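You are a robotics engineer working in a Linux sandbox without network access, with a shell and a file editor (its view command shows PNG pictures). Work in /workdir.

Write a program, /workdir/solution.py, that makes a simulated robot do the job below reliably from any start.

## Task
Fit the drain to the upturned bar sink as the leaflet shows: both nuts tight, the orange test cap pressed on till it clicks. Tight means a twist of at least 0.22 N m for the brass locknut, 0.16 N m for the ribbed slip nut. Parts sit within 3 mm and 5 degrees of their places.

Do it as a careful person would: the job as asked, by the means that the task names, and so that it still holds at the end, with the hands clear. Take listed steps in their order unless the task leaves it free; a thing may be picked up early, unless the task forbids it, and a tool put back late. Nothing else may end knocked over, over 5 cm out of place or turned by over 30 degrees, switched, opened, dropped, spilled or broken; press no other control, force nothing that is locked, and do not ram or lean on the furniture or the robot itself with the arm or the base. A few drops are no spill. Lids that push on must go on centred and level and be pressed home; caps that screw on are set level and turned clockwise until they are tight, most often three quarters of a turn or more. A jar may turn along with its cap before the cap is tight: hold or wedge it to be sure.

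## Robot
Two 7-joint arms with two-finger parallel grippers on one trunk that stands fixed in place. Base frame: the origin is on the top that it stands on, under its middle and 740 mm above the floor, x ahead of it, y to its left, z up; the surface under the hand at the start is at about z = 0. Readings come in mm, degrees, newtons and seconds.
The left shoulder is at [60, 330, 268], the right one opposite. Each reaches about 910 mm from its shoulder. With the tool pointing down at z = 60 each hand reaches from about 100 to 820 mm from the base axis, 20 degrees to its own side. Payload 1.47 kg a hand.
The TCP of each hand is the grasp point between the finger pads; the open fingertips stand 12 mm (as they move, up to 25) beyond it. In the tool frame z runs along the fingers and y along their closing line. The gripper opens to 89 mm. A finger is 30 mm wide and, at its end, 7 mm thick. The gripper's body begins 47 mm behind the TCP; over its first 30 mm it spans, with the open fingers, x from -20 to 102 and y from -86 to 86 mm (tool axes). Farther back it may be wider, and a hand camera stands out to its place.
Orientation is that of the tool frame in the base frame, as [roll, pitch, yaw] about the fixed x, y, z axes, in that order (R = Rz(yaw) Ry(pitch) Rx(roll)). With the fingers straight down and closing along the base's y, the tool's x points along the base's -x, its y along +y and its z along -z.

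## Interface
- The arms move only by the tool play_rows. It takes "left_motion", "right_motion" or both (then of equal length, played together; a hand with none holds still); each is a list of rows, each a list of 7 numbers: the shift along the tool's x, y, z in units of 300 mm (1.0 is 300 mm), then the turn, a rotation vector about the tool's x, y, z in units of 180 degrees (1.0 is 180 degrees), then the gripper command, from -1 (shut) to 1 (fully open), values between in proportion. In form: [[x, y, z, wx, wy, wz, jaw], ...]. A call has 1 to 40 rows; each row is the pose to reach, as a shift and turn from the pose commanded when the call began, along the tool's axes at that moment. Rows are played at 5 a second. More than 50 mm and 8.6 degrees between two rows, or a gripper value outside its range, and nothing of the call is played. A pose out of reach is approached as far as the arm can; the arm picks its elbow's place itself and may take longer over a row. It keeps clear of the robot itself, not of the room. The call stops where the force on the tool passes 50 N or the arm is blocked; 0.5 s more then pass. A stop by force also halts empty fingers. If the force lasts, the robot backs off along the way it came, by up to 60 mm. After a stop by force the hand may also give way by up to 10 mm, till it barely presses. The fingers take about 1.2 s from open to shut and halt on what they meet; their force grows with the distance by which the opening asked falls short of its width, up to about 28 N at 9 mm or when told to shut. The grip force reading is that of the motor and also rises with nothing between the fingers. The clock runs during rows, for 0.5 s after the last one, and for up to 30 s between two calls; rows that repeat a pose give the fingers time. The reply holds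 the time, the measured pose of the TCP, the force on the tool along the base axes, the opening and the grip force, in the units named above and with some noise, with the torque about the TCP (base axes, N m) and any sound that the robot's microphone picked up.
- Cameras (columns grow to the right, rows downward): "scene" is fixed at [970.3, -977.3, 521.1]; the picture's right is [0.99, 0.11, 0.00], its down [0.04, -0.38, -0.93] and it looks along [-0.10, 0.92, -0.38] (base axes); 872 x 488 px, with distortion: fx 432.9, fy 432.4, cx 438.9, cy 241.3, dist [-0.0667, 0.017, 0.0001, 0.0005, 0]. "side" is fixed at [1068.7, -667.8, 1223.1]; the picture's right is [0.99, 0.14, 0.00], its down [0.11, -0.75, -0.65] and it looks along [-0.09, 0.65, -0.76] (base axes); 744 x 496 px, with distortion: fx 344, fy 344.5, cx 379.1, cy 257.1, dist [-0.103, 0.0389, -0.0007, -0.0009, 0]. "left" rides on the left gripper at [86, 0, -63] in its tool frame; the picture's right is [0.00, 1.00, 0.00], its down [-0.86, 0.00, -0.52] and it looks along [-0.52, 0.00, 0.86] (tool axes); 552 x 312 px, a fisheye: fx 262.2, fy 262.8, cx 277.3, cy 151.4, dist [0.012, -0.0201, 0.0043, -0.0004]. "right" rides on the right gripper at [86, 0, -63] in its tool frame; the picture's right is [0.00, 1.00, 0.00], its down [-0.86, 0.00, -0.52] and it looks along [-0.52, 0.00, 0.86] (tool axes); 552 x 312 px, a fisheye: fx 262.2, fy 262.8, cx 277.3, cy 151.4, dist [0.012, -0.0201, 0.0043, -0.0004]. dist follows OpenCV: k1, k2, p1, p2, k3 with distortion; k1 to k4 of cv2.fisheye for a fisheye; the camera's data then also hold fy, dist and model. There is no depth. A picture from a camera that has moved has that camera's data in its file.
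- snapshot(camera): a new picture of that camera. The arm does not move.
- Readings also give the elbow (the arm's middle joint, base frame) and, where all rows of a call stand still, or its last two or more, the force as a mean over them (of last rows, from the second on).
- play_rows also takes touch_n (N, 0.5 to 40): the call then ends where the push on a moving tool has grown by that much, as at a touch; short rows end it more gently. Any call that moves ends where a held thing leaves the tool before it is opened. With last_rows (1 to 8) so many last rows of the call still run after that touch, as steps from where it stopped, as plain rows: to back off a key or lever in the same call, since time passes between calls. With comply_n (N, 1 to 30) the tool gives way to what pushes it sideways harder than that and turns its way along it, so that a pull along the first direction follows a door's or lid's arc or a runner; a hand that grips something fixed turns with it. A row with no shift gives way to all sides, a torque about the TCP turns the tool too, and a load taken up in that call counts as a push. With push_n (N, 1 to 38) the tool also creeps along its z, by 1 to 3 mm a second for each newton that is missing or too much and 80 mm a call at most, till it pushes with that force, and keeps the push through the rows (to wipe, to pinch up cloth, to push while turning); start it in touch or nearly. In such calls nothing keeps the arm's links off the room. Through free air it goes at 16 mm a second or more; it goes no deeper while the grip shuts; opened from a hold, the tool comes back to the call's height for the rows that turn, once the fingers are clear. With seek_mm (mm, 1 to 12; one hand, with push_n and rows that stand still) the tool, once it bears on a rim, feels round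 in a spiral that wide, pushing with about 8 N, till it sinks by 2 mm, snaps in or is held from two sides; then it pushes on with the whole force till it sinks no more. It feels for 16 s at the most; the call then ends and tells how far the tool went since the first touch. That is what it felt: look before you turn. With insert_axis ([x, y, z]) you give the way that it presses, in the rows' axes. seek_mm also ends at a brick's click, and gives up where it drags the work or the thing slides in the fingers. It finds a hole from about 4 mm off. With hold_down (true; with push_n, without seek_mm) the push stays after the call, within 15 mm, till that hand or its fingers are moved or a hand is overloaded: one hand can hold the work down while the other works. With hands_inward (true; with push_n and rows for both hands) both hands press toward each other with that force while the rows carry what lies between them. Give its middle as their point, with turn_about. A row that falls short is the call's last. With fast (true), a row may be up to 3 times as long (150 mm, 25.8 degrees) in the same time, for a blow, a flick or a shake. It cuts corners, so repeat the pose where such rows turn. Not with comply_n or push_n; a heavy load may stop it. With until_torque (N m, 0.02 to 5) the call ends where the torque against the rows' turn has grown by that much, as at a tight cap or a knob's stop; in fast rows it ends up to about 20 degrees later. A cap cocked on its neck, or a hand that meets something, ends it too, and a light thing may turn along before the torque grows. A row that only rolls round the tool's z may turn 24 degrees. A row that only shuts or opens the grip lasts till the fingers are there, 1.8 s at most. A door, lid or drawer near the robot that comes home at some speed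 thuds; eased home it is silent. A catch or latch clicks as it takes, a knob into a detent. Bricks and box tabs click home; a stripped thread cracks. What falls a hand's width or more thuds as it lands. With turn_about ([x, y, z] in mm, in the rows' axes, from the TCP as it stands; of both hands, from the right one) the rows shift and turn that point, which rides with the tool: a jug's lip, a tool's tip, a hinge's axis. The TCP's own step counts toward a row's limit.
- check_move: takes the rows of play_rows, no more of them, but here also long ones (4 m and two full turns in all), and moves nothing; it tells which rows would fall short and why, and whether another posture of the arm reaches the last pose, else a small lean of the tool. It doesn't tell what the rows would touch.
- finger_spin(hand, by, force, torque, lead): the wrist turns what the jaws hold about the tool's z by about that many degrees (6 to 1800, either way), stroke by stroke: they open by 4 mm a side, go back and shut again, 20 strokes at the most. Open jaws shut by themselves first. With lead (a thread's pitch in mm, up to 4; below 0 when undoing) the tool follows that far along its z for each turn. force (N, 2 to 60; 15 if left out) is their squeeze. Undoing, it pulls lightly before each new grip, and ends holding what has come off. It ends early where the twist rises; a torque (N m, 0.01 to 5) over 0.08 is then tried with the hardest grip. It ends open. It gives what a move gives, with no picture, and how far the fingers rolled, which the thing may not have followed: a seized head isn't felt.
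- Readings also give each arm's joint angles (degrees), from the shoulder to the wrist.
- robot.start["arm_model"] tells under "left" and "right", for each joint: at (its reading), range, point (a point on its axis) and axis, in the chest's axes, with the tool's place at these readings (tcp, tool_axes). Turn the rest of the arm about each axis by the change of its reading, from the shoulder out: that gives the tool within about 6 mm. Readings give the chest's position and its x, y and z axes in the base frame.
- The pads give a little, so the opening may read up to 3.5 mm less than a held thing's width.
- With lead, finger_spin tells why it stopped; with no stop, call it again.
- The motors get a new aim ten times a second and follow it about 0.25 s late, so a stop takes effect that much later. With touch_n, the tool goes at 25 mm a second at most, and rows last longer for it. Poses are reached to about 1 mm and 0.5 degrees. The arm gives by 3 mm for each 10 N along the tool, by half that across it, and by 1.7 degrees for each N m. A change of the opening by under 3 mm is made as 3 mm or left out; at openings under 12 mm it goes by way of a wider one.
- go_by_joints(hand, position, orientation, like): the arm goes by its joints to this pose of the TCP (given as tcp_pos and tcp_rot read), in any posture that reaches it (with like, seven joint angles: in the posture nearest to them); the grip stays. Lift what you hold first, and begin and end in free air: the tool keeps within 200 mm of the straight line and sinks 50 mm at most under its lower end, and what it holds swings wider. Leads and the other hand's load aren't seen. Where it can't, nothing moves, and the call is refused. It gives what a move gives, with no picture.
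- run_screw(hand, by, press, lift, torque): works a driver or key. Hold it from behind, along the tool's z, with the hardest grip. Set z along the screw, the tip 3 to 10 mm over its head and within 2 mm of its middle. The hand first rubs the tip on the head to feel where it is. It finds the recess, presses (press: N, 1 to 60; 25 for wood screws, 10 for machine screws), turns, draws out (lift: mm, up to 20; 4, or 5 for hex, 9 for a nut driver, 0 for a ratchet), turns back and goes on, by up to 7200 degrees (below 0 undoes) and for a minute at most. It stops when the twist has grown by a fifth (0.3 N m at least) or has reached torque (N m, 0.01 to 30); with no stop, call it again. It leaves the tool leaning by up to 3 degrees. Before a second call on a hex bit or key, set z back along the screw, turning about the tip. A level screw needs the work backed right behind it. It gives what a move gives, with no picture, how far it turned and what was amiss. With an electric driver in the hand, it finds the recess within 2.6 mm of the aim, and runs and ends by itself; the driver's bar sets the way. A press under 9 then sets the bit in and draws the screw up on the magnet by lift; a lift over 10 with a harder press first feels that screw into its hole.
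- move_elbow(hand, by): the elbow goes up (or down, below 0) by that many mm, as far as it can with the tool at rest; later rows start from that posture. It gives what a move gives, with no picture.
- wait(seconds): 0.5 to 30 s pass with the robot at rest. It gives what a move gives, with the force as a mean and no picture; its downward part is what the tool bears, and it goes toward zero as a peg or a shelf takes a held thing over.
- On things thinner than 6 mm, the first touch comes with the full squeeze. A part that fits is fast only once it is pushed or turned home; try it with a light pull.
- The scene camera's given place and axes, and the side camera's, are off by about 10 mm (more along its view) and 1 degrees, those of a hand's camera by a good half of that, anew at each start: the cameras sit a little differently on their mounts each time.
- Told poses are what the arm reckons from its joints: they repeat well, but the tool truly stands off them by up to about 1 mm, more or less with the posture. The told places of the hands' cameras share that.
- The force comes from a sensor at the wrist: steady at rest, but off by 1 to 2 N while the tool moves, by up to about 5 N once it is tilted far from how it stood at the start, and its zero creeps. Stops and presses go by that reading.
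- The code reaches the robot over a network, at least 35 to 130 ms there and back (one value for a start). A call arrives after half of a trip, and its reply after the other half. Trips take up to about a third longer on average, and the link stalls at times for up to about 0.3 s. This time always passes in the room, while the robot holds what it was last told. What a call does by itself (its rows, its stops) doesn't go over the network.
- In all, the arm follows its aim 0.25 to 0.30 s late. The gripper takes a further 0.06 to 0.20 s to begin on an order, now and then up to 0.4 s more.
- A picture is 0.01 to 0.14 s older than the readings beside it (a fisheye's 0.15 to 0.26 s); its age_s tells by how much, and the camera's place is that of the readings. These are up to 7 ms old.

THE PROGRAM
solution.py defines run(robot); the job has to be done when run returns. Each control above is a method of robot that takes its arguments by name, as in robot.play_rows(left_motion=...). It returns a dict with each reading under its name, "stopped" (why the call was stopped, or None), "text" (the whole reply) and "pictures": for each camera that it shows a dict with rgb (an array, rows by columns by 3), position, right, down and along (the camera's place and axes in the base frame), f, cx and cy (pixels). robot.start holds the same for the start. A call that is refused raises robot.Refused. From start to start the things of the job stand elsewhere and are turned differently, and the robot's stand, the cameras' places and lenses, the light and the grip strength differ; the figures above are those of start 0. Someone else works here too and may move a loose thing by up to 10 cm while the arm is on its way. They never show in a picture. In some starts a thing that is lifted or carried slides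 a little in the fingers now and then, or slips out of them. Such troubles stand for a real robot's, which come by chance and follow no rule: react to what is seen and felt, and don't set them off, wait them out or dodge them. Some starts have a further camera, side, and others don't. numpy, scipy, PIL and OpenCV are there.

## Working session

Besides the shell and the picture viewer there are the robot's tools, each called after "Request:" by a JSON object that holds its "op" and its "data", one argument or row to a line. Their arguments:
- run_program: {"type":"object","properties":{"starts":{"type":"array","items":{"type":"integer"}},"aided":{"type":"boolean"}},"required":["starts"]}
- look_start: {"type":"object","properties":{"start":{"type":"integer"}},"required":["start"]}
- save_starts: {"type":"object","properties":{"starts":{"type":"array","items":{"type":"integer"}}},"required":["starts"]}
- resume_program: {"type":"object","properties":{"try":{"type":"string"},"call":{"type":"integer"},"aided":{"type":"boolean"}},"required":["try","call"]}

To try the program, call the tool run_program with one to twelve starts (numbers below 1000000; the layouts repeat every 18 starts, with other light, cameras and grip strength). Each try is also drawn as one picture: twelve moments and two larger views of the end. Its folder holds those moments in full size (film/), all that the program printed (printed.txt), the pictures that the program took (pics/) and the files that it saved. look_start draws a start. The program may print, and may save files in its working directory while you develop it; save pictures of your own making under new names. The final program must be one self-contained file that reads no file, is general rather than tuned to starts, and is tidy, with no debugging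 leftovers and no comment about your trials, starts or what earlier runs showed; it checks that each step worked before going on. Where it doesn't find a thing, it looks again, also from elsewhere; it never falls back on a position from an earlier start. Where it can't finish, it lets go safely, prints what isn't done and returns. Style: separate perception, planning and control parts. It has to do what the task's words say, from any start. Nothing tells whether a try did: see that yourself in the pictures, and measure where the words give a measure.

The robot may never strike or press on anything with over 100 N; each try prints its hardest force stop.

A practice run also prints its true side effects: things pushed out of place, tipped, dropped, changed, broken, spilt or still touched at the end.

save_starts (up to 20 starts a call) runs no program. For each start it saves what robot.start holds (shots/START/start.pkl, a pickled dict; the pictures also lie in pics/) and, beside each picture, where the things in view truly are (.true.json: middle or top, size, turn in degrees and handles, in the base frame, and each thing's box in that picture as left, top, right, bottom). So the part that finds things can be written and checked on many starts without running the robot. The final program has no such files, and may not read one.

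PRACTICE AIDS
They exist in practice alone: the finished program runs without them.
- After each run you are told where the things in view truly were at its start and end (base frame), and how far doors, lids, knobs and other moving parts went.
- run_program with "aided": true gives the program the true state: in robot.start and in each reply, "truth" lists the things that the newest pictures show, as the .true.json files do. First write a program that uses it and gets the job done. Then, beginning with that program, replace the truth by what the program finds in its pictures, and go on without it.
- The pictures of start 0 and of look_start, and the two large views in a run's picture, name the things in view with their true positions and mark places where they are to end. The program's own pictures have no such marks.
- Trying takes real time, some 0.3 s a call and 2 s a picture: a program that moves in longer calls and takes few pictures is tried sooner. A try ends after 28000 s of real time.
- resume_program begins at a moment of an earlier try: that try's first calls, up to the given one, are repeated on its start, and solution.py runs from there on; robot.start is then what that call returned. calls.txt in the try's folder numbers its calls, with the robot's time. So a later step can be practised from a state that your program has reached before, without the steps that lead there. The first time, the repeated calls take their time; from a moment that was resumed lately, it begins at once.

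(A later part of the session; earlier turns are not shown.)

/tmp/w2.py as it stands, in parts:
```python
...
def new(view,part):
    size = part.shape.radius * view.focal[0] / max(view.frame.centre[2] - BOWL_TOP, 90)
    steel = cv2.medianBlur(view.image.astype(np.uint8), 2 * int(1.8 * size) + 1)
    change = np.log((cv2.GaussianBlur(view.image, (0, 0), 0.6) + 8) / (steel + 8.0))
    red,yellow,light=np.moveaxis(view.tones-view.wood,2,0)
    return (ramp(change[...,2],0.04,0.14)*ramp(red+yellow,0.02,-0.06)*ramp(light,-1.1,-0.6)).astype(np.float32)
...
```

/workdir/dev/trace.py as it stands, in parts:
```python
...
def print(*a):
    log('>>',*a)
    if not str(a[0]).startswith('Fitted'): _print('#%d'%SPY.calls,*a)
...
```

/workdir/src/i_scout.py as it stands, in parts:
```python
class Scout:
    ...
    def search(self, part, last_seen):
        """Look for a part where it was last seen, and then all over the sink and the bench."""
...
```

```bash
cd /workdir && cat > dev/pm.py <<'E'
import sys,glob,re
from PIL import Image, ImageDraw
run=sys.argv[1]; lo,hi=int(sys.argv[2]),int(sys.argv[3])
fs=sorted([f for f in glob.glob(f'/workdir/runs/{run}/pics/*.png') if not f.split('/')[-1].startswith('000_')],key=lambda f:int(f.split('/')[-1].split('_')[0]))
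calls=[l.split() for l in open(f'/workdir/runs/{run}/calls.txt') if 'snapshot' in l]
sel=[(f,c) for f,c in zip(fs,calls) if lo<=int(c[0])<=hi]
W,H=392,312; n=4
im=Image.new('RGB',(W*n,H*((len(sel)+n-1)//n)))
for i,(f,c) in enumerate(sel):
    p=Image.open(f).convert('RGB').crop((80,0,472,312))
    ImageDraw.Draw(p).text((5,5),f"call {c[0]} {c[1]}s {f.split('/')[-1]}",fill=(255,255,0))
    im.paste(p,((i%n)*W,(i//n)*H))
im.save('/workdir/pics/m.png')
E
python dev/pm.py 075_start196 348 505
```

```text
(no output)
```

View /workdir/pics/m.png

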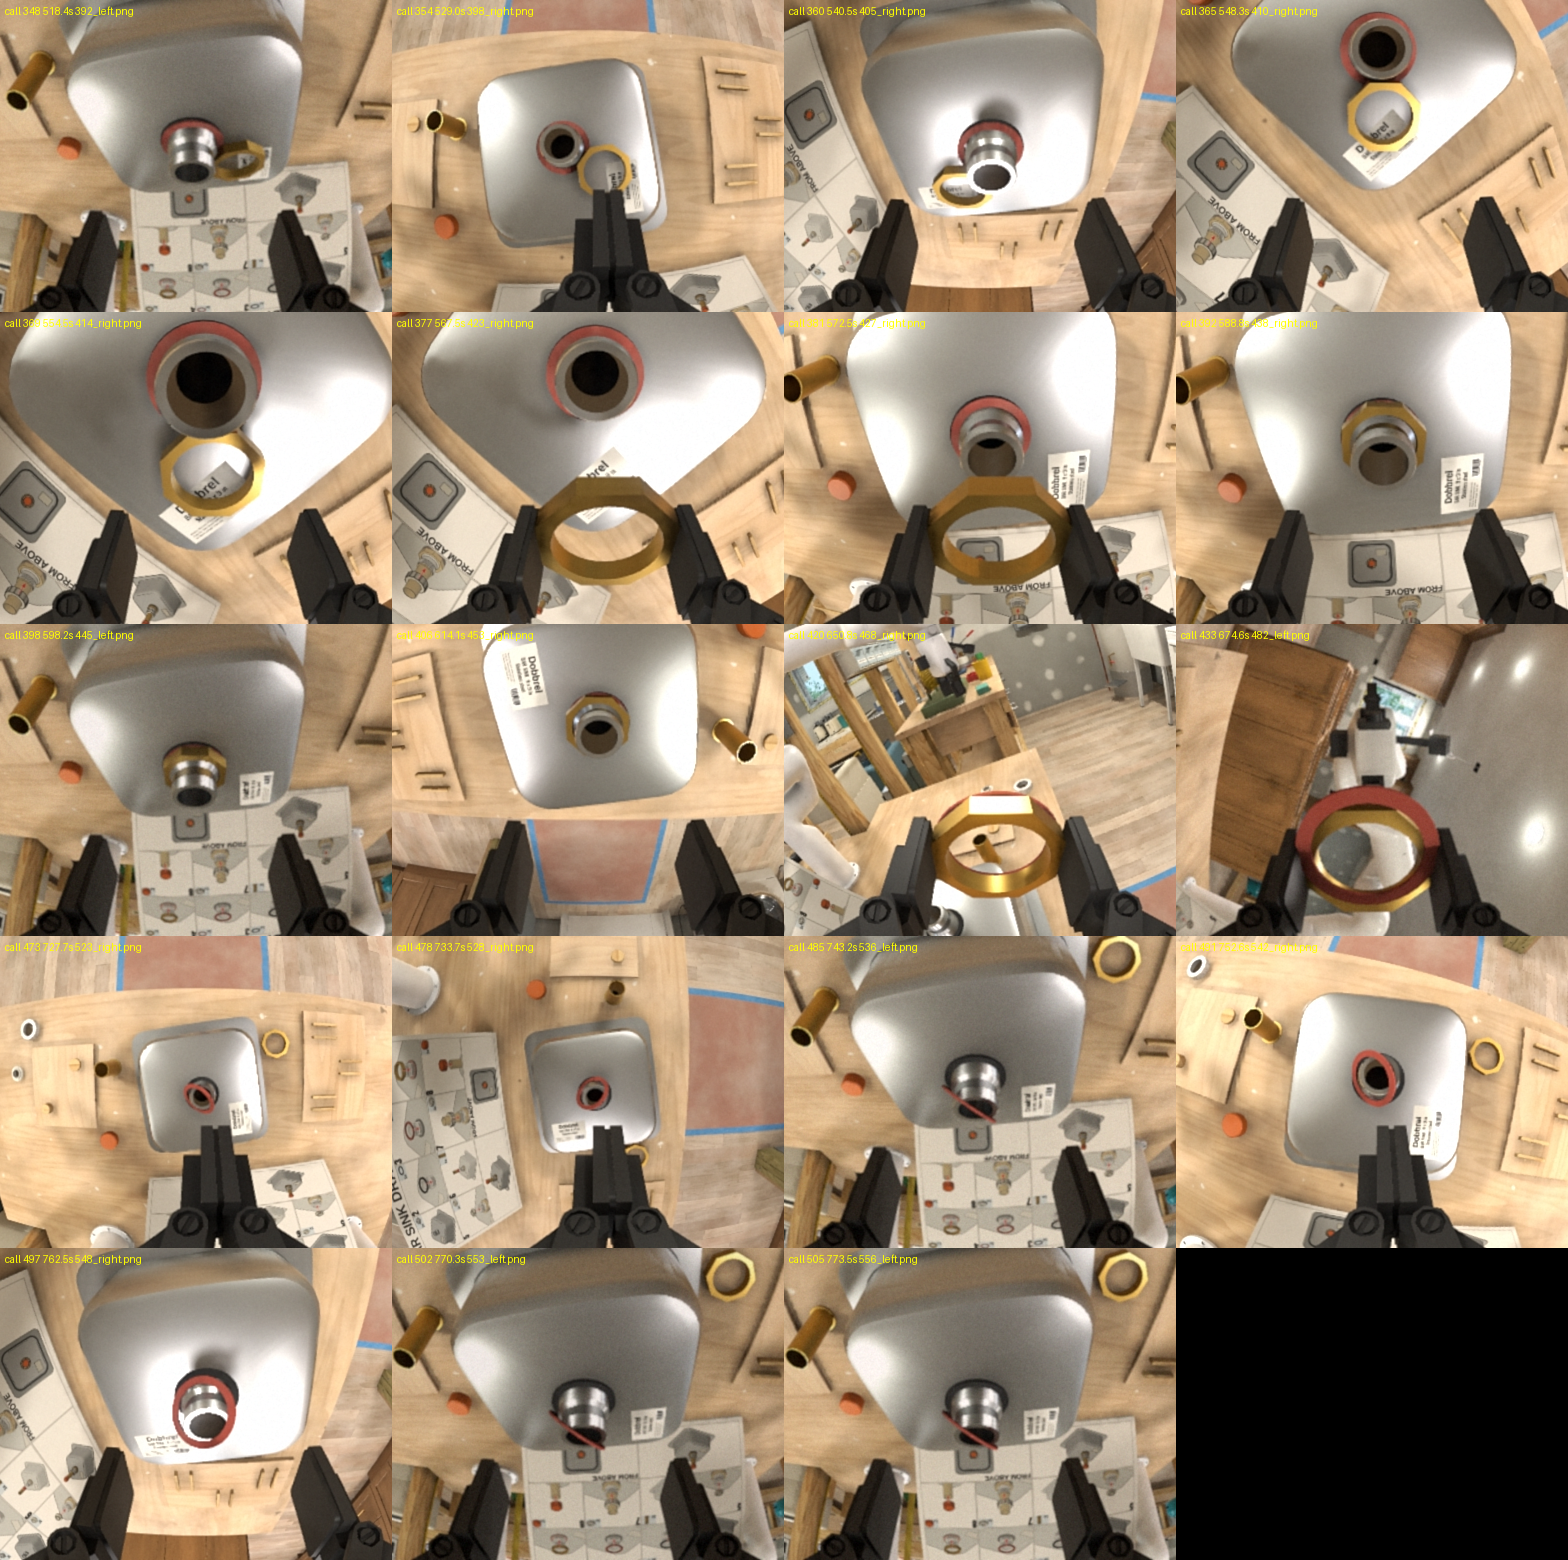

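```bash
cd /workdir && sed -n 404,474p runs/075_start196/calls.txt | paste - - - - - ; cat src/k_job.py; sed -n 76,175p src/i_scout.py; cat > solution.py <<'E'
def run(robot):
    s = robot.start
    print({k: s[k] for k in ('right_tcp_pos', 'right_tcp_rot', 'right_ft_force', 'right_width', 'right_finger_force', 'stopped')})
    r = robot.snapshot(camera='scene')
    r2 = robot.snapshot(camera='right')
    for t in r.get('truth', []) + r2.get('truth', []):
        if t['name'] in ('friction ring', 'brass locknut', 'rubber gasket'):
            print(t)
E
```

```text
404 612.8 s play_rows	405 614.0 s wait	406 614.1 s snapshot	407 615.7 s play_rows	408 620.2 s play_rows
409 621.0 s play_rows	410 622.9 s play_rows	411 629.6 s play_rows	412 630.7 s play_rows	413 632.5 s go_by_joints
414 644.3 s go_by_joints	415 645.3 s go_by_joints	416 646.6 s go_by_joints	417 648.1 s go_by_joints	418 649.5 s go_by_joints
419 650.7 s wait	420 650.8 s snapshot	421 654.7 s go_by_joints	422 656.3 s go_by_joints	423 658.5 s play_rows
424 659.8 s play_rows	425 660.7 s play_rows	426 661.6 s play_rows	427 662.5 s play_rows	428 668.0 s play_rows
429 670.0 s play_rows	430 671.3 s play_rows	431 673.3 s play_rows	432 674.5 s wait	433 674.6 s snapshot
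434 676.7 s go_by_joints	435 678.2 s go_by_joints	436 679.6 s go_by_joints	437 681.2 s go_by_joints	438 682.7 s go_by_joints
439 684.0 s go_by_joints	440 685.4 s go_by_joints	441 686.8 s go_by_joints	442 688.1 s go_by_joints	443 689.3 s go_by_joints
444 690.6 s go_by_joints	445 691.6 s go_by_joints	446 692.8 s go_by_joints	447 693.7 s go_by_joints	448 694.7 s go_by_joints
449 695.6 s go_by_joints	450 696.8 s go_by_joints	451 697.7 s go_by_joints	452 698.7 s go_by_joints	453 699.6 s go_by_joints
454 700.6 s go_by_joints	455 701.6 s go_by_joints	456 702.9 s play_rows	457 704.8 s play_rows	458 706.1 s play_rows
459 707.4 s play_rows	460 708.8 s go_by_joints	461 709.9 s play_rows	462 711.4 s go_by_joints	463 712.8 s go_by_joints
464 714.1 s go_by_joints	465 715.4 s go_by_joints	466 716.7 s go_by_joints	467 718.0 s go_by_joints	468 719.3 s go_by_joints
469 721.8 s go_by_joints	470 723.6 s go_by_joints	471 726.5 s play_rows	472 727.6 s wait	473 727.7 s snapshot
474 729.4 s go_by_joints				


# ----------------------------------------------------------------------------------------------------------------------
# The job: the steps in their order, each checked and tried again where it did not work
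# ----------------------------------------------------------------------------------------------------------------------

class Job:
    """The steps in the leaflet's order; a step that does not work out is tried again from what is then seen."""
    MOST_SETBACKS = 14
    MISHAPS = (Setback, ValueError, LookupError)  # the last two arise where a picture gives nothing to work with

    def __init__(self, robot):
        self.cell = Cell()
        self.mover = Mover(robot, self.cell)
        self.scout = Scout(self.mover)
        self.fitter = Fitter(self.mover, self.scout)
        self.done = []
        self.stack_in_doubt = False
        self.snaps_before_cap = 0

    def run(self):
        try:
            self.persist(self.scout.survey)
            self.persist(self.mover.unhook, self.scout.survey)
            self.persist(self.scout.calibrate_left, self.scout.survey)
            for part in PARTS:
                self.persist(lambda: self.fit_up_to(part), self.start_afresh)
        except self.MISHAPS as setback:
            print(f"Stopped: {setback}. Not done: {', '.join(part.name for part in PARTS if part not in self.done)}.")
        self.clear_hands()

    def persist(self, step, start_afresh=None):
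        """Try a step until it works out, afresh after every third setback."""
        stale = False
        for attempt in itertools.count():
            try:
                for arm in self.mover.arms if attempt else ():
                    self.mover.withdraw(arm)
                if stale and start_afresh:
                    start_afresh()
                stale = False
                return step()
            except self.MISHAPS as setback:
                if attempt == self.MOST_SETBACKS:
                    raise
                stale = stale or attempt % 3 == 2
                print(f"Setback: {setback}.")

    @property
    def due(self):
        return PARTS[len(self.done)]

    def start_afresh(self):
        """Empty the hands, put the arms away and forget where the part that is due and the sink were seen."""
        self.clear_hands()
        self.cell.loose.pop(self.due, None)
        self.scout.sink_lost = True

    def fit_up_to(self, part):
        """Fit the part. After a setback, see first that the one before it is still in its place, or fit that again."""
        self.fitter.check_grip()
        if self.scout.sink_lost:
            self.scout.find_sink_again()
        if self.stack_in_doubt and self.done:
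            self.locate(self.due)
            if not self.cell.is_on_stack(self.due) and not self.scout.is_still_seated(self.done[-1]):
                self.done.pop()
        self.stack_in_doubt = True
        while part not in self.done:
            self.fit(self.due)
            print(f"Fitted: {self.due.name}.")
            self.done.append(self.due)
        self.stack_in_doubt = False

    def locate(self, part):
        if not (self.fitter.grasp or part in self.cell.loose or part in self.cell.fitted):
            self.scout.search(part, self.fitter.last_seen.get(part))

    def pick_up(self, part):
        """Take the part, if possible so that it can go on the spigot; draw it out first where it is hemmed in."""
        with suppress(NoWay):
            return self.fitter.take(part)
        self.scout.examine(part)
        for for_spigot in (True, False):
            with suppress(NoWay):
                return self.fitter.take(part, for_spigot)
        self.fitter.drag_out(part)
        return self.fitter.take(part, for_spigot=False)

    def fetch(self, part):
        fitter = self.fitter
        if fitter.grasp is None:
            self.pick_up(part)
        if not fitter.can_place() and part is not TAILPIECE and fitter.grasp.held.tilt < 130:
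            fitter.hand_over()
        if not fitter.can_place():
            fitter.lay_ready()
            fitter.take(part)

    def fit(self, part):
        cell, fitter = self.cell, self.fitter
        if fitter.grasp and fitter.grasp.part != part:
            fitter.put_back()
        self.locate(part)
        if part not in cell.fitted:
            self.fetch(part)
            self.snaps_before_cap = fitter.snaps()
            fitter.place()
        if part in RINGS and cell.lies_on_top(part):
            fitter.shove(part)
        if part in RINGS and not cell.rests_well(part) and not cell.lies_on_top(part):
            fitter.tamp(part)
        if not cell.rests_well(part):
            if part not in RINGS:
                cell.loose[part] = cell.fitted.pop(part)
            raise Setback(f"the {part.name} is hung up")
        if part in THREADS and not fitter.screw_down(part):
            raise Setback(f"the {part.name} is not tight on its seat")
        if part is CAP and not fitter.press_cap(self.snaps_before_cap):
            raise Setback("the cap did not snap on")

    def clear_hands(self):
        try:
            if self.fitter.grasp:
                self.fitter.put_back()
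            for arm in self.mover.arms:
                self.mover.withdraw(arm)
                if self.cell.unhooked:
                    self.mover.park(arm)
        except self.MISHAPS as setback:
            print(f"The hands could not be put away: {setback}.")


def run(robot):
    Job(robot).run()

    def spot_parts(self, view):
        """Note the parts that the view shows among those whose place is not known."""
        wanted = [part for part in PARTS if part not in self.cell.loose and part not in self.cell.fitted]
        self.note_loose([(sighting, part) for part in wanted for sighting in sight_loose(part, view, self.cell)])

    def note_loose(self, found):
        """Take over the clear ones among pairs of sighting and part; each spot holds one part."""
        for sighting, part in sorted(found, key=lambda pair: -pair[0].score):
            free = all(gap_xy(sighting.pose.centre, pose.centre) > 30 for pose in self.cell.loose.values())
            if sighting.score > self.SEEN and free and part not in self.cell.loose:
                self.cell.loose[part] = sighting.pose

    def search(self, part, last_seen):
        """Look for a part where it was last seen, and then all over the sink and the bench."""
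        cell = self.cell
        if last_seen is not None and gap_xy(last_seen, cell.sink.centre) < 80:
            self.note_fitted(self.sight_fitted(self.side_view(part.rest), part, part.rest), part, part.rest)
        spots = [at_height(cell.sink.centre, 0) + cell.bench.axes @ vec(x, y, 0) for x, y in self.SEARCH_SPOTS]
        if last_seen is not None:
            spots = [at_height(last_seen, 0)] + sorted(spots, key=lambda spot: gap_xy(spot, last_seen))
        for spot in spots:
            if part not in cell.loose and part not in cell.fitted:
                with suppress(NoWay):
                    self.search_view(part, self.view_of(spot, 400, 0, 24))
        if part not in cell.loose and part not in cell.fitted:
            raise Setback(f"the {part.name} was not found")

    def search_view(self, part, view):
        self.spot_board([view])
        self.spot_parts(view)
        if part not in self.cell.loose:
            found = sight_loose(part, view, self.cell, any_way=True) + sight_on_sink(part, view, self.cell)
            self.note_loose([(sighting, part) for sighting in found])

    def examine(self, part):
        """Correct the pose of a loose part from close views of two of its sides."""
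        views = []
        for yaw in (0, 90):
            options = view_options(self.cell.loose[part].centre, 210, yaw, 12, 180)
            self.look_closer(self.mover.start(options, self.mover.arms).arm, part, views)

    def look_closer(self, arm, part, views):
        """Add a view of a loose part, and correct its pose. Views from before it was moved are dropped."""
        cell, view = self.cell, self.mover.look(arm)
        before = cell.loose.pop(part)
        sighting = sight_again(part, view, before, cell)
        if sighting.score < self.SEEN:
            self.spot_parts(view)
            raise Setback(f"the {part.name} is no longer where it was")
        views[:] = [*views, view] if gap_xy(sighting.pose.centre, before.centre) < 5 else [view]
        cell.loose[part] = pose = refine(part, sighting.pose, views, cell)
        if any(block.distance(pose.centre) < 60 for block in cell.board_blocks()):
            cell.board = fit(BOARD, cell.board, views, (1, 1, 0.01, 0.01, 0.01, 0.3), [(part.shape, pose)])

    def check_stack(self, view, others=()):
        """Correct the sink's place from a view of the stack."""
        sighting = sight_stack(view, self.cell, others)
        self.sink_lost = sighting.score < self.STACK_SEEN
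        if self.sink_lost:
            raise Setback("the sink is no longer where it was")
        self.cell.move_sink(sighting.pose)

    def inspect(self, view, part, height):
        """Note how the part sits on the spigot. What does not look right is looked at again from the side."""
        first = self.sight_fitted(view, part, height)
        if not self.note_fitted(first, part, height):
            second = self.sight_fitted(self.side_view(height), part, height)
            self.note_fitted(second if second.score > first.score - 0.1 else first, part, height)
        if part not in self.cell.fitted:
            raise Setback(f"the {part.name} is not seen on the spigot")

    def is_still_seated(self, part):
        views = (self.side_view(part.seat, yaw) for yaw in (90, 0))
        return any(self.note_fitted(self.sight_fitted(view, part, part.seat), part, part.seat) for view in views)

    def side_view(self, height, yaw=0):
        for arm in self.mover.arms:
            self.mover.withdraw(arm)
        return self.view_of(at_height(self.cell.sink.centre, height), 240, yaw, -20, opening=75.0)

    def sight_fitted(self, view, part, height):
        """Look for the part on the spigot, where it is expected at that height."""
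        self.cell.centre_on_stack(part, height)
        with suppress(Setback):  # a missing part spoils the view of the stack as much as a moved sink does
            self.check_stack(view)
        return sight_on_stack(part, view, self.cell, self.cell.fitted[part])

    def note_fitted(self, sighting, part, height):
        """Take over a sighting on the spigot; whether it shows the part resting well at that height."""
        cell = self.cell
        cell.fitted[part] = sighting.pose
        if sighting.score < self.ON_STACK:
            del cell.fitted[part]
        elif cell.rests_well(part) and -4.5 < sighting.pose.centre[2] - height < 2.8:
            cell.centre_on_stack(part, height)
            return True
        return False
```

Request:
{"op": "resume_program", "data": {
  "try": "075_start196",
  "call": 411,
  "aided": true
}}

```text
start 196: the program ran to its end; ended at 630 s after 2 calls; force stops 0; side effects: drain locknut is still touched; picture: runs/084_start196/film.png
truly, at the start (base frame, mm): upturned bar sink middle [490.0, 89.0, 70.0], turned 9.0 degrees; rubber gasket middle [615.0, -184.0, 23.0], turned 91.0 degrees; friction ring middle [537.0, -256.0, 22.0], turned 91.0 degrees; tailpiece washer middle [523.0, 548.0, 6.0], turned -24.0 degrees; flanged tailpiece middle [531.0, 281.0, 38.0], turned -12.0 degrees; brass locknut middle [456.0, -188.0, 27.0], turned 91.0 degrees; ribbed slip nut middle [629.0, 502.0, 9.0], turned 59.0 degrees; test cap middle [368.0, 297.0, 10.0], turned 109.0 degrees; leaflet middle [200.0, -9.0, 133.0], turned 96.0 degrees
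truly, at the end (base frame, mm): upturned bar sink middle [490.0, 89.0, 70.0], turned 9.0 degrees; rubber gasket middle [489.0, 89.0, 102.0], turned -180.0 degrees; friction ring middle [490.0, 89.0, 150.0], turned -180.0 degrees; tailpiece washer middle [523.0, 548.0, 6.0], turned -24.0 degrees; flanged tailpiece middle [531.0, 281.0, 38.0], turned -12.0 degrees; brass locknut middle [490.0, 89.0, 156.0], turned -112.0 degrees; ribbed slip nut middle [629.0, 502.0, 9.0], turned 59.0 degrees; test cap middle [368.0, 297.0, 10.0], turned 109.0 degrees; leaflet middle [199.0, -9.0, 133.0], turned 95.0 degrees; ring board middle [536.0, -221.0, 11.0], turned 91.0 degrees; pipe board middle [490.0, 410.0, 15.0], turned 90.0 degrees
{'right_tcp_pos': [488.8, 88.7, 176.5], 'right_tcp_rot': [-180.0, -0.1, -179.8], 'right_ft_force': [0.0, -0.2, -1.3], 'right_width': 57.2, 'right_finger_force': 27.3, 'stopped': None}
{'name': 'rubber gasket', 'centre': [489.0, 89.0, 102.0], 'size': [60.0, 60.0, 4.0], 'yaw': -180.0, 'tilt': 0, 'foot_top_z': [100.0, 104.0]}
{'name': 'friction ring', 'centre': [490.0, 89.0, 150.0], 'size': [60.0, 60.0, 2.0], 'yaw': -180.0, 'tilt': 0, 'foot_top_z': [149.0, 151.0]}
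{'name': 'brass locknut', 'centre': [490.0, 89.0, 156.0], 'size': [62.0, 62.0, 11.0], 'yaw': -112.0, 'tilt': 180, 'foot_top_z': [151.0, 162.0]}
{'name': 'rubber gasket', 'centre': [489.0, 89.0, 102.0], 'size': [60.0, 60.0, 4.0], 'yaw': -180.0, 'tilt': 0, 'foot_top_z': [100.0, 104.0]}
{'name': 'friction ring', 'centre': [490.0, 89.0, 150.0], 'size': [60.0, 60.0, 2.0], 'yaw': -180.0, 'tilt': 0, 'foot_top_z': [149.0, 151.0]}
{'name': 'brass locknut', 'centre': [490.0, 89.0, 156.0], 'size': [62.0, 62.0, 11.0], 'yaw': -112.0, 'tilt': 180, 'foot_top_z': [151.0, 162.0]}
```

```bash
cd /workdir && cat dev/trace.py | head -70; sed -n 128,232p src/f_grasp.py
```

```text
# ---- development tracing (not part of the final file)
import pickle,time,builtins,traceback,sys
np.set_printoptions(precision=1,suppress=True,linewidth=250)
NAMES={GASKET:'rubber gasket',FRICTION_RING:'friction ring',LOCKNUT:'brass locknut',WASHER:'tailpiece washer',TAILPIECE:'flanged tailpiece',SLIP_NUT:'ribbed slip nut',CAP:'test cap'}
CALLS=open('calls.pkl','wb'); LOG=open('log.txt','w',buffering=1); _print=print
class Spy:
    def __init__(s,robot): s.r=robot; s.Refused=robot.Refused; s.start=robot.start; s.last=dict(robot.start); s.n=0; s.calls=0; s.T={t['name']:t for t in robot.start.get('truth',[])}; s.job=None
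    def __getattr__(s,name):
        def f(**k):
            s.calls+=1
            try: r=getattr(s.r,name)(**k)
            except s.Refused as e: log('   REFUSED',name,str(e)[:30],k.get('hand'),np.round(s.last.get(k.get('hand','left')+'_joint angles')),np.round(k.get('like',0))); raise
            s.last.update(r); s.T.update({t['name']:t for t in r.get('truth',[]) or []})
            pickle.dump((s.calls,name,k,{a:b for a,b in r.items() if a not in('pictures','truth')}),CALLS); CALLS.flush()
            if name=='snapshot':
                s.n+=1; cam=k['camera']; a=getattr(s.job.mover,cam,None); tag='/'.join(x.name for x in traceback.extract_stack()[-6:-3])
                pickle.dump({'pic':r['pictures'][cam],'tag':tag[-28:],'mount':a and a.mount,'state':dump_state(s.job),'read':{a:b for a,b in s.last.items() if a!='pictures'}},open(f'p_{s.n:03d}_{cam}.pkl','wb'))
            else:
                ex=[l[:150] for l in r['text'].split('\n') if not l.startswith(('left_','right_','chest','time','taken')) and 'joints allow' not in l and 'so far' not in l and 'as much as was asked' not in l and 'amount asked' not in l]
                j=s.job
                if j and j.cell.unhooked and (k.get('hand')=='left' or 'left_motion' in k):
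                    g=j.mover.left.kin.clearance(np.array([r['left_joint angles']],float),[j.cell.rail()])[0]
                    if g<14: log('rodgap %.0f'%g,name,np.round(r['left_joint angles']))
                if r.get('stopped') and 'touch_n' not in k and 'until_torque' not in k: log('   stopped',name,r['stopped'])
                if ex:
                    log('   text',name,ex)
                    if any('leant' in e or 'struck' in e for e in ex): _print('CONTACT',s.calls,ex)
            return r
        return f
def dump_state(j):
    c=j.cell; P=lambda p:p and (p.centre,p.axes); g=j.fitter.grasp
    return dict(bench=P(c.bench),leaflet=P(c.leaflet),sink=P(c.sink),board=P(c.board),loose={PARTS.index(k):P(v) for k,v in c.loose.items()},fitted={PARTS.index(k):P(v) for k,v in c.fitted.items()},grasp=g and (PARTS.index(g.part),P(g.held)))
def log(*a): _print('#%d p%d %.0fs'%(SPY.calls,SPY.n,SPY.last.get('time',0)),*a,file=LOG)
def print(*a):
    log('>>',*a)
    if not str(a[0]).startswith('Fitted'): _print('#%d'%SPY.calls,*a)
def show(x):
    if isinstance(x,Pose): return '%s t%.1f y%.0f'%(x.centre,x.tilt,bearing(x.axes[:,0]))
    if isinstance(x,Sighting): return '%s s=%.2f'%(show(x.pose),x.score)
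    if isinstance(x,Plan): return '%s c%.0f/%.0f q%s %s'%(x.arm.name,x.cost,x.option.cost,x.posture.round().astype(int),show(x.option.poses[-1]))
    if isinstance(x,Option): return 'opt c%.0f %s'%(x.cost,show(x.poses[-1]))
    if isinstance(x,(Part,Arm)): return x.name
    if isinstance(x,(tuple,list)): return '('+', '.join(show(y) for y in x[:3])+')'
    if isinstance(x,(float,np.floating)): return '%.2f'%x
    if isinstance(x,(View,Cell)): return ''
    return str(x)
def true(part,r=None):
    t=SPY.T.get(NAMES.get(part,part)); return '| err %s t%s y%s'%(r.pose.centre-vec(*t['centre'])-(70*UP if 'sink' in t['name'] else 0),t['tilt'],t['yaw']) if t else ''
def hook(owner,name,after=None):
    f=owner[name] if isinstance(owner,dict) else getattr(owner,name)
    def g(*a,**k):
        t=time.process_time(); r=f(*a,**k); t=time.process_time()-t
        log(name,after(r,*a) if after else show(r),'[%.0fs]'%t if t>3 else ''); return r
    owner.__setitem__(name,g) if isinstance(owner,dict) else setattr(owner,name,g)
def st(a): return '%s %s F%s w%.1f'%(a.name,a.tool.centre,a.force,a.opening)
G=globals()
for n in ('find_sink','find_leaflet','find_bench','calibrate','rail_bearing','find_board','leaflet_shift'): hook(G,n)
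hook(G,'sight_stack',lambda r,*a:show(r)+true('upturned bar sink',r))
hook(G,'sight_again',lambda r,p,*a:p.name+' '+show(r)+true(p,r)); hook(G,'sight_on_stack',lambda r,p,*a:p.name+' '+show(r)+true(p,r))
hook(G,'sight_held',lambda r,p,v,h:'%s from %s ax%.1f to %s ax%.1f'%(p.name,h.centre,57*h.axis[0],show(Sighting(r.pose.within(v.tool),r.score)),57*r.pose.within(v.tool).axis[0])+(' | err %s t%s'%(r.pose.within(v.tool).centre-v.tool.local(vec(*SPY.T[NAMES[p]]['centre'])),SPY.T[NAMES[p]]['tilt']) if NAMES[p] in SPY.T else ''))
hook(Mover,'pinch_leaflet',lambda r,m,s:st(m.right)); hook(Mover,'slide_leaflet',lambda r,m,s:st(m.right)); hook(Mover,'start'); hook(Mover,'park',lambda r,m,a,*k:'%s %s'%(r,a.name)); hook(Fitter,'nearby_grasp')
hook(G,'sight_on_sink',lambda r,p,*a:show(sorted(r,key=lambda s:-s.score))); hook(Scout,'note_loose',lambda r,s,*a:' '.join('%s%s%.0f'%(p.name[-4:],q.centre.round().astype(int),q.tilt) for p,q in s.cell.loose.items()))
hook(Scout,'look_closer',lambda r,s,a,p,v:show(s.cell.loose[p]))
hook(Arm,'feel',lambda r,a,g,*k:'%s %s short %.1f'%(r,st(a),np.linalg.norm(g.centre-a.tool.centre)))
hook(Wrench,'grip',lambda r,w:st(w.arm)+' idle %.2f'%w.idle)
hook(Wrench,'advance',lambda r,w,a:'%.0f turned %.0f z%.1f tw %.2f F%s'%(a,w.turned,w.nut[2],w.arm.twist_about(w.nut)-w.idle,w.arm.force))
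hook(Fitter,'press_cap'); hook(Fitter,'drag_out'); hook(Fitter,'shove'); hook(Fitter,'hand_over'); hook(Wrench,'pull',lambda r,w,h:'%s z%.1f'%(r,w.nut[2])); hook(Fitter,'screw_down'); hook(Fitter,'tamp'); hook(Fitter,'lower'); hook(Wrench,'twist'); hook(Wrench,'tighten')
hook(Scout,'is_still_seated'); hook(Wrench,'twist_released'); hook(Scout,'examine')


def offer_options(cell, held, side):
    """Ways to hold a part out to the hand on that side, top first and away from the stack."""
    options = []
    for x, y, askew, roll in itertools.product((450, 550, 650), (-200, 0, 200), (0, -30, 30), range(0, 360, 45)):
        pose = Pose(vec(x, y, 330), frame_on(heading(90 * side + askew)) @ turn(UP, roll))
        if gap_xy(pose.centre, cell.sink.centre) > 110:
            options.append(Option(0.1 * abs(askew) + 0.02 * abs(y), [held.carrier(pose)]))
    return options


def takeover_options(part, pose, giver):
    """Ways to take a part from its top end, the fingers between those of the hand that gives it: far, and near."""
    options = []
    for flip, lean in itertools.product((1, -1), (0, 12, 24)):
        closing = flip * unit(np.cross(pose.axis, giver.axes[:, 1]))
        axes = np.column_stack([np.cross(closing, -pose.axis), closing, -pose.axis]) @ turn((0, lean, 0))
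        tool = Pose(pose.place(part.band * UP) - axes[:, 2] * (fingertip(part.width) - part.overlap[0]), axes)
        options.append(Option(0.2 * lean, [tool.drawn_back(2 * HANDOVER_GAP), tool.drawn_back(HANDOVER_GAP)]))
    return options


def lay_down_options(cell, part, held, origin):
    """Ways to lay a part on the bare bench near where it lay, turned to any side."""
    lying, options = part.flattened(origin), []
    rest = lying.centre[2] - part.shape.lowest(lying)
    for offset, angle in itertools.product(disc(380, 45), range(0, 360, 45)):
        pose = Pose(at_height(lying.centre + offset, rest), turn(UP, angle) @ lying.axes)
        if cell.is_free(pose.place(np.outer((-25, 0, 25), UP)), 42):
            tool = held.carrier(pose)
            options.append(Option(np.linalg.norm(offset) / 4, [tool.raised(110), tool.raised(15), tool]))
    return options


def tool_holding(held, centre, yaw):
    """Tool pose that puts a held part upright at `centre`, with the fingers closing along `yaw` - 90."""
    side = unit(vec(0, 1, 0) - held.axis * held.axis[1])
    axes = turn(UP, yaw) @ np.array([np.cross(held.axis, side), -side, held.axis])
    return Pose(centre - axes @ held.centre, axes)


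def lowering(cell, part, held, target, yaw):
    """Tool poses that bring a held part down on the stack: high enough to see, just over the top, and at the lowest."""
    top, tips = cell.stack_top(), held.local(np.array([(x, 0, fingertip(part.width)) for x in (-15, 15)]))
    heights = top + 60 - part.shape.low, top + max(8 - part.shape.low, 6 - tips[:, 2].min()), part.release[0]
    over, near, down = (tool_holding(held, at_height(target, height), yaw) for height in heights)
    palm = down.centre[2] + (PALM - 5) * -down.axis[2] - 20 * abs(down.axes[2, 0])
    return [over, near, down.raised(max(top - palm, 0.0) if part is SLIP_NUT else 0.0)]


def vantage(part, held, tool, point):
    """The nearest pose behind the given one from which the hand's camera sees the point past the held part."""
    back = -unit(at_height(tool.axis, 0))
    axes = turn(np.cross(back, UP), max(130 - tool.tilt, 0)) @ tool.axes
    for distance in range(0, 240, 15):
        at = Pose(tool.centre + distance * back, axes)
        hidden = part.shape.bounds(held.carried_by(at)).hides(point, at.place(CAMERA_PLACE))
        if not hidden and unit(at.local(point) - CAMERA_PLACE) @ CAMERA_AXIS > 0.9:
            return Pose(at.centre + min(distance, 25) * back, axes)
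    return tool


def place_options(cell, part, held, failed_yaws=()):
    """Ways to put a held part on the stack. Their poses: where to look from, then those of the lowering."""
    top, options = at_height(cell.sink.centre, cell.stack_top()), []
    for yaw in range(0, 360, 30):
        poses = lowering(cell, part, held, top, yaw)
        repeats = sum(abs(wrap(yaw - failed)) < 50 for failed in failed_yaws)
        if hand_gap(poses[-1], part.width, [cell.bowl()]) > 0:
            options.append(Option(20.0 * repeats, [vantage(part, held, poses[0], top), *poses]))
    return options


def probe_groups(part):
    """Where a part is tried round the aim, nearest first. Its place is less sure along the pads (x) than across."""
    grid = 1.7 * part.play * np.array([(i + j / 2, 0.866 * j, 0) for i, j in itertools.product(range(-7, 8), repeat=2)])
    far = np.linalg.norm(grid / vec(1.65, 1, 1), axis=1)
    grid, far = grid[np.argsort(far)], np.sort(far)
    return [grid[(far >= low) & (far < high)] for low, high in ((0, 0.1), (0, 1.5), (1.5, 2.5), (2.5, 3.4))]


def wrench_pose(part, nut, yaw):
    """Tool pose whose fingers hold a nut on the spigot."""
    thread = THREADS[part]
    axes = leaning(yaw, thread.lean)
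    return Pose(nut - axes[:, 2] * (fingertip(part.width) - thread.overlap), axes)


def wrench_options(part, pose):
    """Ways to reach a nut and to turn it through a stroke. Their poses: far, near, holding, and along the stroke."""
    yaws = bearing(pose.axes[:, 0]) + 22.5 + np.arange(0, 360, 45) if part.shape.flats else np.arange(0, 360, 20)
    options = []
    for (rank, stroke), yaw in itertools.product(enumerate(THREADS[part].strokes), yaws):
        arc = [wrench_pose(part, pose.centre, yaw - angle) for angle in np.arange(0, stroke + STROKE_RESERVE + 1, 30)]
        options.append(Option(12.0 * rank, [arc[0].drawn_back(100).raised(50), arc[0].drawn_back(55), *arc], stroke))
    return options


def press_options(top):
    """Shut fingertips straight down on a point: high above it, just above it, and pressing."""
    return [Option(0.0, [Pose(top + UP * (fingertip(0) + rise), pointing_down(yaw)) for rise in (70, 6, -15)])
            for yaw in range(0, 360, 30)]
```

```bash
cd /workdir && grep -n "def sight_on_stack" -A42 src/c_y_close.py; grep -n "def rests_well" -B14 -A24 src/c_workplace.py; cat dev/lib.py; cat dev/cont.py; cat dev/res.py
```

```text
67:def sight_on_stack(part, view, cell, expected):
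68-    """The part on the spigot: where it is expected, or hung up higher, level or aslant."""
69-    others = [(shape, pose) for shape, pose in cell.stack() if shape is not part.shape]
70-    play, handicap = (0.2, 0.2) if part is SLIP_NUT else (0.6, 0.08)
71-    to_top = SPIGOT_TOP - expected.centre[2]
72-    ring_slants = ((0, 9.5, 18), (5, to_top - 9, 36), (7, to_top - 3, 20), (8, to_top + 2, 0))
73-    slants = ring_slants if part in RINGS else ((0, 4, 13),)
74-    hung = [expected.raised(height) for height in (4, 8, 14, -5, -9)]
75-    hung += [expected.nudged(np.concatenate([off * heading(angle - 90) + rise * UP, tilt * heading(angle)]))
76-             for off, rise, tilt in slants for angle in range(0, 360, 30)]
77-    starts = [(expected, 0.0)] + [(pose, handicap) for pose in hung]
78-    return best_fit(part, view, starts, (play, play, 1.5, 1.5, 1.5, 5), others=others)
79-
80-
81-def rest_on(shape, pose, level, views, tilt_slack):
82-    """The best fit among the poses that rest on a level."""
83-    for reaches in ((3, 2), (2, 1.5)):
84-        ray = pose.centre - views[-1].frame.centre
85-        pose = Pose(pose.centre - (shape.lowest(pose) - level) * ray / ray[2], pose.axes)
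86-        pose = fit(shape, pose, views, (3, 3, 0.1, tilt_slack, tilt_slack, 5), reaches=reaches)
87-    return pose
88-
89-
90-def refine(part, pose, views, cell):
91-    """The pose of a loose part from close views. It most likely lies flat on a level, or else leans on one."""
92-    shape = part.shape
93-    free = fit(shape, pose, views, (5, 5, 3, 5, 5, 10))
94-    flat, beyond = part.flattened(free), cell.beyond_board(free.centre)
95-    found, starts = [(free, 0.1)], [(flat, 0.05, 0.0), (free, 2.0, 0.05)]
96-    overhangs = 3 < np.linalg.norm(beyond) < shape.radius
97-    if overhangs:
98-        starts.append((Pose(flat.centre, turn(heading(bearing(beyond) + 90), 14) @ flat.axes), 2.0, 0.03))
99-    for start, tilt_slack, handicap in starts:
100-        levels = [level for level in LEVELS if abs(level - shape.lowest(start)) < 10]
101-        found += [(rest_on(shape, start, level, views, tilt_slack),
102-                   handicap + 0.1 * (overhangs and level == BOARD_TOP)) for level in levels]
103-    scores = [agreement(shape, at, views) - handicap - 0.2 * ramp(shape.depth_in(at, cell.tops()), 1.5, 5.0)
104-              for at, handicap in found]
105-    return found[np.argmax(scores)][0]
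106-
107-
108-def either_way_up(part, pose, view):
109-    """The pose of a cup, turned over if the view asks for that: its open end is darker inside the rim than on it."""
import sys,pickle,glob,json,time
sys.path.insert(0,'/workdir/dev')
for f in sorted(glob.glob('/workdir/src/[a-y]_*.py')): exec(compile(open(f).read(),f,'exec'))
from cam import start,truth
np.set_printoptions(precision=2,suppress=True,linewidth=200)
def rpy(r): return Rotation.from_euler('xyz', r, degrees=True).as_matrix()
def load(f,hand=None):
    d=pickle.load(open(f,'rb')); r=d['read']; hand=hand or f.split('_')[-1][:-4]
    other='left' if hand=='right' else 'right'
    v=View(d['pic'],Pose(vec(*r[hand+'_tcp_pos']),rpy(r[hand+'_tcp_rot'])),r[hand+'_width'],Kinematics(r,other).blocks(vec(*r[other+'_joint angles']),0) if 'arm_model' in r else ())
    v.tag=d.get('tag'); v.read=r
    v.truth={t['name']:t for t in r.get('truth',[])}
    return v
def draw(view,items,size=150,scale=3,at=None,text=None):
    c=view.project(items[0][1].centre if at is None else at).round().astype(int); h=size//2
    im=cv2.copyMakeBorder(view.image.astype(np.uint8),400,400,400,400,0)[c[1]+400-h:c[1]+400+h,c[0]+400-h:c[0]+400+h]
    im=cv2.resize(im,None,fx=scale,fy=scale,interpolation=cv2.INTER_CUBIC)
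    for k,(sh,po) in enumerate(items):
        o=Outline(sh,po,view,[it for j,it in enumerate(items) if j!=k])
        for p,ou in zip(o.pixels,o.outer):
            q=(p-c+h+0.5)*scale-0.5; cv2.circle(im,tuple(int(round(x*4)) for x in q),4,(0,255,0) if ou else (0,255,255),-1,cv2.LINE_AA,2)
    im=im[::-1,::-1].copy()
    if text: cv2.putText(im,text,(3,12),0,0.42,(255,255,0),1)
    return im
def sheet(ims,cols,out='/workdir/pics/m.png'):
    ims=list(ims)
    while len(ims)%cols: ims.append(ims[0]*0)
    cv2.imwrite(out,np.vstack([np.hstack(ims[i:i+cols]) for i in range(0,len(ims),cols)])[...,::-1])
def fit_profile(make,vals,items,its=5,others=()):
    """items: list of (pose,views,slack); fits profile values jointly with the poses"""
    vals=np.array(vals,float); items=[list(i) for i in items]
    for it in range(its):
        sh=make(*vals); rows=[];rhs=[];W=[]; n=len(vals); N=n+6*len(items); P=np.zeros(N); P[:n]=0.3
        for k,I in enumerate(items):
            I[0]=fit(sh,I[0],I[1],I[2],others,reaches=(2,1.5)); P[n+6*k:n+6*k+6]=np.array(I[2],float)**-2
            for v in I[1]:
                o=Outline(sh,I[0],v,others)
                if len(o.points)<9: continue
                off,w=o.nearest_edges(2 if it<2 else 1.5); J=np.zeros((len(off),N))
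                r=np.hypot(o.points[:,0],o.points[:,1]); 
                rr=r.copy()
                if sh.flats: rr=np.minimum(r,sh.radius)
                d=np.abs(rr[:,None]-sh.profile[:,0])*100+np.abs(o.points[:,2,None]-sh.profile[:,1]); vi=d.argmin(1); onv=d.min(1)<0.01
                for a in range(n):
                    dp=(make(*(vals+0.05*np.eye(n)[a])).profile-sh.profile)[vi]; dp[~onv,1]=0
                    q=o.points+np.column_stack([o.points[:,:2]/r[:,None]*dp[:,:1],dp[:,1]])
                    J[:,a]=np.sum((v.project(I[0].place(q))-o.pixels)*o.normals,1)/0.05
                for a in range(6): J[:,n+6*k+a]=np.sum((v.project(I[0].nudged(0.05*np.eye(6)[a]).place(o.points))-o.pixels)*o.normals,1)/0.05
                rows.append(J);rhs.append(off);W.append(w/(1+(off/0.7)**2)**2)
        J=np.vstack(rows);y=np.concatenate(rhs);w=np.concatenate(W)
        x=np.linalg.solve(J.T*w@J+np.diag(P),J.T@(w*y)); vals+=x[:n]
        for k,I in enumerate(items): I[0]=I[0].nudged(x[n+6*k:n+6*k+6])
    return vals,[I[0] for I in items]
def go(job,a):
    c=job.cell
    for arm in job.mover.arms:
        arm.wood=vec(*WOODS[arm.name])
    todo=[p for p in PARTS if p not in c.fitted or p is FIRST]
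    job.done[:]=PARTS[:PARTS.index(todo[0])]; c.let_go.update(c.fitted)
    for part in todo[:COUNT]:
        try: job.persist(lambda: job.fit_up_to(part), job.start_afresh); print('OK',part.name)
        except job.MISHAPS as e: print('STOP',e); break
    job.clear_hands()
# res.py RUN PIC body.py : solution.py that restores the job's state as it was at picture PIC; prints the call to resume at
import sys,glob,pickle,re,base64
run,n,body=sys.argv[1],int(sys.argv[2]),sys.argv[3]
fs=sorted(glob.glob(f'/workdir/runs/{run}/p_*.pkl'))[:n]; mounts={}
for f in fs:
    d=pickle.load(open(f,'rb')); mounts[f.split('_')[-1][:-4]]=d['mount']
keep={k:d['read'][k] for k in ('arm_model','chest position','chest axes')}
calls=[l.split()[0] for l in open(f'/workdir/runs/{run}/calls.txt') if 'snapshot' in l]
src=''.join(open(f).read() for f in sorted(glob.glob('/workdir/src/[a-y]_*.py')))+open('/workdir/dev/trace.py').read()
src+='\nSAVED=pickle.loads(__import__("base64").b64decode(%r))\n'%base64.b64encode(pickle.dumps((keep,mounts,d['state'],d['read'].get('truth',[]))))+'''
def restore(robot):
    keep,mounts,s,truth=SAVED; robot.start.update(keep); global SPY
    SPY=Spy(robot); SPY.T={**{t['name']:t for t in truth},**SPY.T}; job=SPY.job=Job(SPY); c=job.cell; P=lambda p:p and Pose(*p)
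    c.bench,c.leaflet,c.sink,c.board=(P(s[k]) for k in ('bench','leaflet','sink','board')); c.loose={PARTS[k]:P(p) for k,p in s['loose'].items()}; c.fitted={PARTS[k]:P(p) for k,p in s['fitted'].items()}
    c.unhooked=True; c.rail_passed=job.mover.left.kin.clearance(job.mover.left.posture[None],[c.rail(300.0)])[0]>20
    for a in job.mover.arms: a.mount=mounts.get(a.name)
    a=getattr(job.mover,%r)
    if s['grasp']: p=PARTS[s['grasp'][0]]; job.fitter.grasp=Grasp(p,a,P(s['grasp'][1]),P(s['grasp'][1]).carried_by(a.tool).raised(-70),p.width); a.asked_opening=0.0
    return job,a
def tr(p):
    t=SPY.T[NAMES.get(p,p)]; return '%%s t%%s y%%s'%%(t['centre'],t['tilt'],t['yaw'])
def run(robot): go(*restore(robot))
'''%fs[-1].split('_')[-1][:-4]+open(body).read()
open('/workdir/solution.py','w').write(src); print('call',min((l.split() for l in open(f'/workdir/runs/{run}/calls.txt') if 'snapshot' in l),key=lambda l:abs(float(l[1])-d['read']['time']))[0])
```

```bash
cd /workdir && python - <<'E'
import glob,re
for f in sorted(glob.glob('runs/0[5-7]*_start*/log.txt')):
    L=open(f).read().splitlines()
    for i,l in enumerate(L):
        if ' lower ' in l and i and ' feel ' in L[i-1]:
            m=re.search(r'feel (\w+) (\w+) \[\s*(.*?)\] F\[\s*(.*?)\] w([\d.]+) short ([\d.]+)',L[i-1])
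            prev=[x for x in L[:i] if 'sight_held' in x]
            if m and prev and 'locknut' in prev[-1] and 'True' in l:
                nxt=[x for x in L[i:i+12] if 'sight_on_stack' in x]
                z=re.search(r'\[\s*\S+\s+\S+\s+(\S+)\s*\]',nxt[0]).group(1) if nxt else ''
                pulls=[re.sub(r'.* pull ','',x) for x in L[i:] if ' pull ' in x][:1]
                print(f.split('/')[1][:3]+'_'+f.split('start')[1].split('/')[0], m.group(1)[0], 'short',m.group(6), 'z',z, pulls, end=' | ')
E
grep -n "def rests_well\|def lies_on_top\|def is_on_stack\|def is_seated\|def centre_on_stack\|def stack_top\|def stack" -A9 src/c_*.py | cut -d- -f3- | head -90
```

```text
050_108 T short 3.5 z 120.5 [] | 050_109 T short 1.9 z 120.6 [] | 050_110 T short 2.0 z 120.4 [] | 050_111 T short 1.4 z 120.3 [] | 050_112 T short 3.5 z 120.8 [] | 050_113 T short 4.0 z 120.5 [] | 050_114 T short 3.1 z 120.5 [] | 050_115 T short 5.1 z 120.7 [] | 050_116 T short 2.7 z 120.5 [] | 050_118 T short 3.9 z 120.3 [] | 050_119 T short 2.1 z 120.4 [] | 054_120 T short 3.0 z 120.5 [] | 054_121 T short 3.9 z 120.5 [] | 054_122 T short 3.2 z 120.5 [] | 054_123 T short 2.4 z 120.5 [] | 054_124 T short 2.7 z 120.3 [] | 054_126 T short 4.6 z 120.5 [] | 054_127 T short 4.2 z 120.5 [] | 054_128 T short 2.4 z 120.1 [] | 054_129 T short 3.0 z 120.5 [] | 054_130 T short 3.1 z 120.2 [] | 054_131 T short 2.2 z 120.4 [] | 061_132 T short 4.2 z 120.7 [] | 061_133 T short 3.2 z 120.5 [] | 061_134 T short 3.2 z 120.4 [] | 061_135 T short 3.5 z 120.5 [] | 061_136 T short 5.6 z 120.5 [] | 061_137 T short 2.8 z 120.6 [] | 061_138 T short 1.5 z 120.4 [] | 061_139 T short 2.8 z 120.4 [] | 061_140 T short 2.2 z 120.1 [] | 061_141 T short 2.7 z 120.4 [] | 061_142 T short 2.1 z 120.7 [] | 061_143 T short 2.9 z 120.5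 [] | 066_144 T short 3.1 z 120.3 [] | 066_145 T short 5.2 z 120.4 [] | 066_146 T short 2.8 z 120.5 [] | 066_147 F short 0.7 z 111.3 [] | 066_148 F short 0.8 z 111.6 [] | 066_149 T short 2.8 z 120.8 [] | 066_150 T short 2.7 z 120.3 [] | 066_151 T short 3.6 z 120.3 [] | 066_152 T short 3.1 z 120.2 [] | 066_153 T short 3.3 z 120.7 [] | 066_154 T short 3.2 z 120.3 [] | 066_155 T short 3.0 z 120.4 [] | 067_148 T short 4.9 z 120.5 [] | 068_148 T short 5.3 z 120.6 [] | 069_156 T short 3.7 z 120.4 [] | 069_157 T short 4.1 z 120.3 [] | 069_158 T short 2.7 z 120.1 [] | 069_159 T short 2.4 z 120.3 [] | 069_160 T short 2.9 z 120.5 [] | 069_161 T short 3.0 z 120.3 [] | 069_162 T short 2.9 z 120.4 [] | 069_163 T short 2.7 z 120.3 [] | 069_164 T short 2.4 z 120.7 [] | 069_165 T short 2.8 z 120.2 [] | 069_166 T short 2.8 z 120.6 [] | 069_167 T short 2.6 z 120.3 [] | 072_148 T short 3.6 z 120.6 ['False z118.9 '] | 073_168 T short 3.7 z 120.5 ['False z118.9 '] | 073_169 T short 2.9 z 120.3 ['False z118.9 '] | 073_170 T short 2.9 z 120.4 ['False z118.9 '] | 073_171 T short 3.6 z 120.4 ['False z118.9 '] | 073_172 T short 3.0 z 120.4 ['False z118.9 '] | 073_173 T short 2.3 z 120.7 ['False z118.9 '] | 073_174 T short 2.3 z 120.5 ['False z118.9 '] | 073_175 T short 2.2 z 120.4 ['False z118.9 '] | 073_176 T short 4.0 z 120.3 ['False z118.9 '] | 073_177 T short 3.2 z 120.3 ['False z118.9 '] | 073_179 T short 3.7 z 120.6 ['False z118.9 '] | 074_180 T short 5.0 z 120.5 ['False z118.9 '] | 074_181 T short 4.0 z 120.4 ['False z118.9 '] | 074_182 T short 5.9 z 120.4 ['False z118.9 '] | 074_183 T short 2.5 z 120.7 ['False z118.9 '] | 074_184 T short 2.3 z 120.3 ['False z118.9 '] | 074_185 T short 3.8 z 120.4 ['False z118.9 '] | 074_186 T short 5.0 z 120.7 ['False z118.9 '] | 074_187 F short 0.1 z 111.2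 ['True z155.3 '] | 074_187 T short 3.1 z 120.6 ['False z118.9 '] | 074_188 T short 2.6 z 120.6 ['False z118.9 '] | 074_189 T short 2.9 z 120.4 ['False z118.9 '] | 074_190 T short 3.0 z 120.7 ['False z118.9 '] | 074_191 T short 4.3 z 120.3 ['False z118.9 '] | 
```

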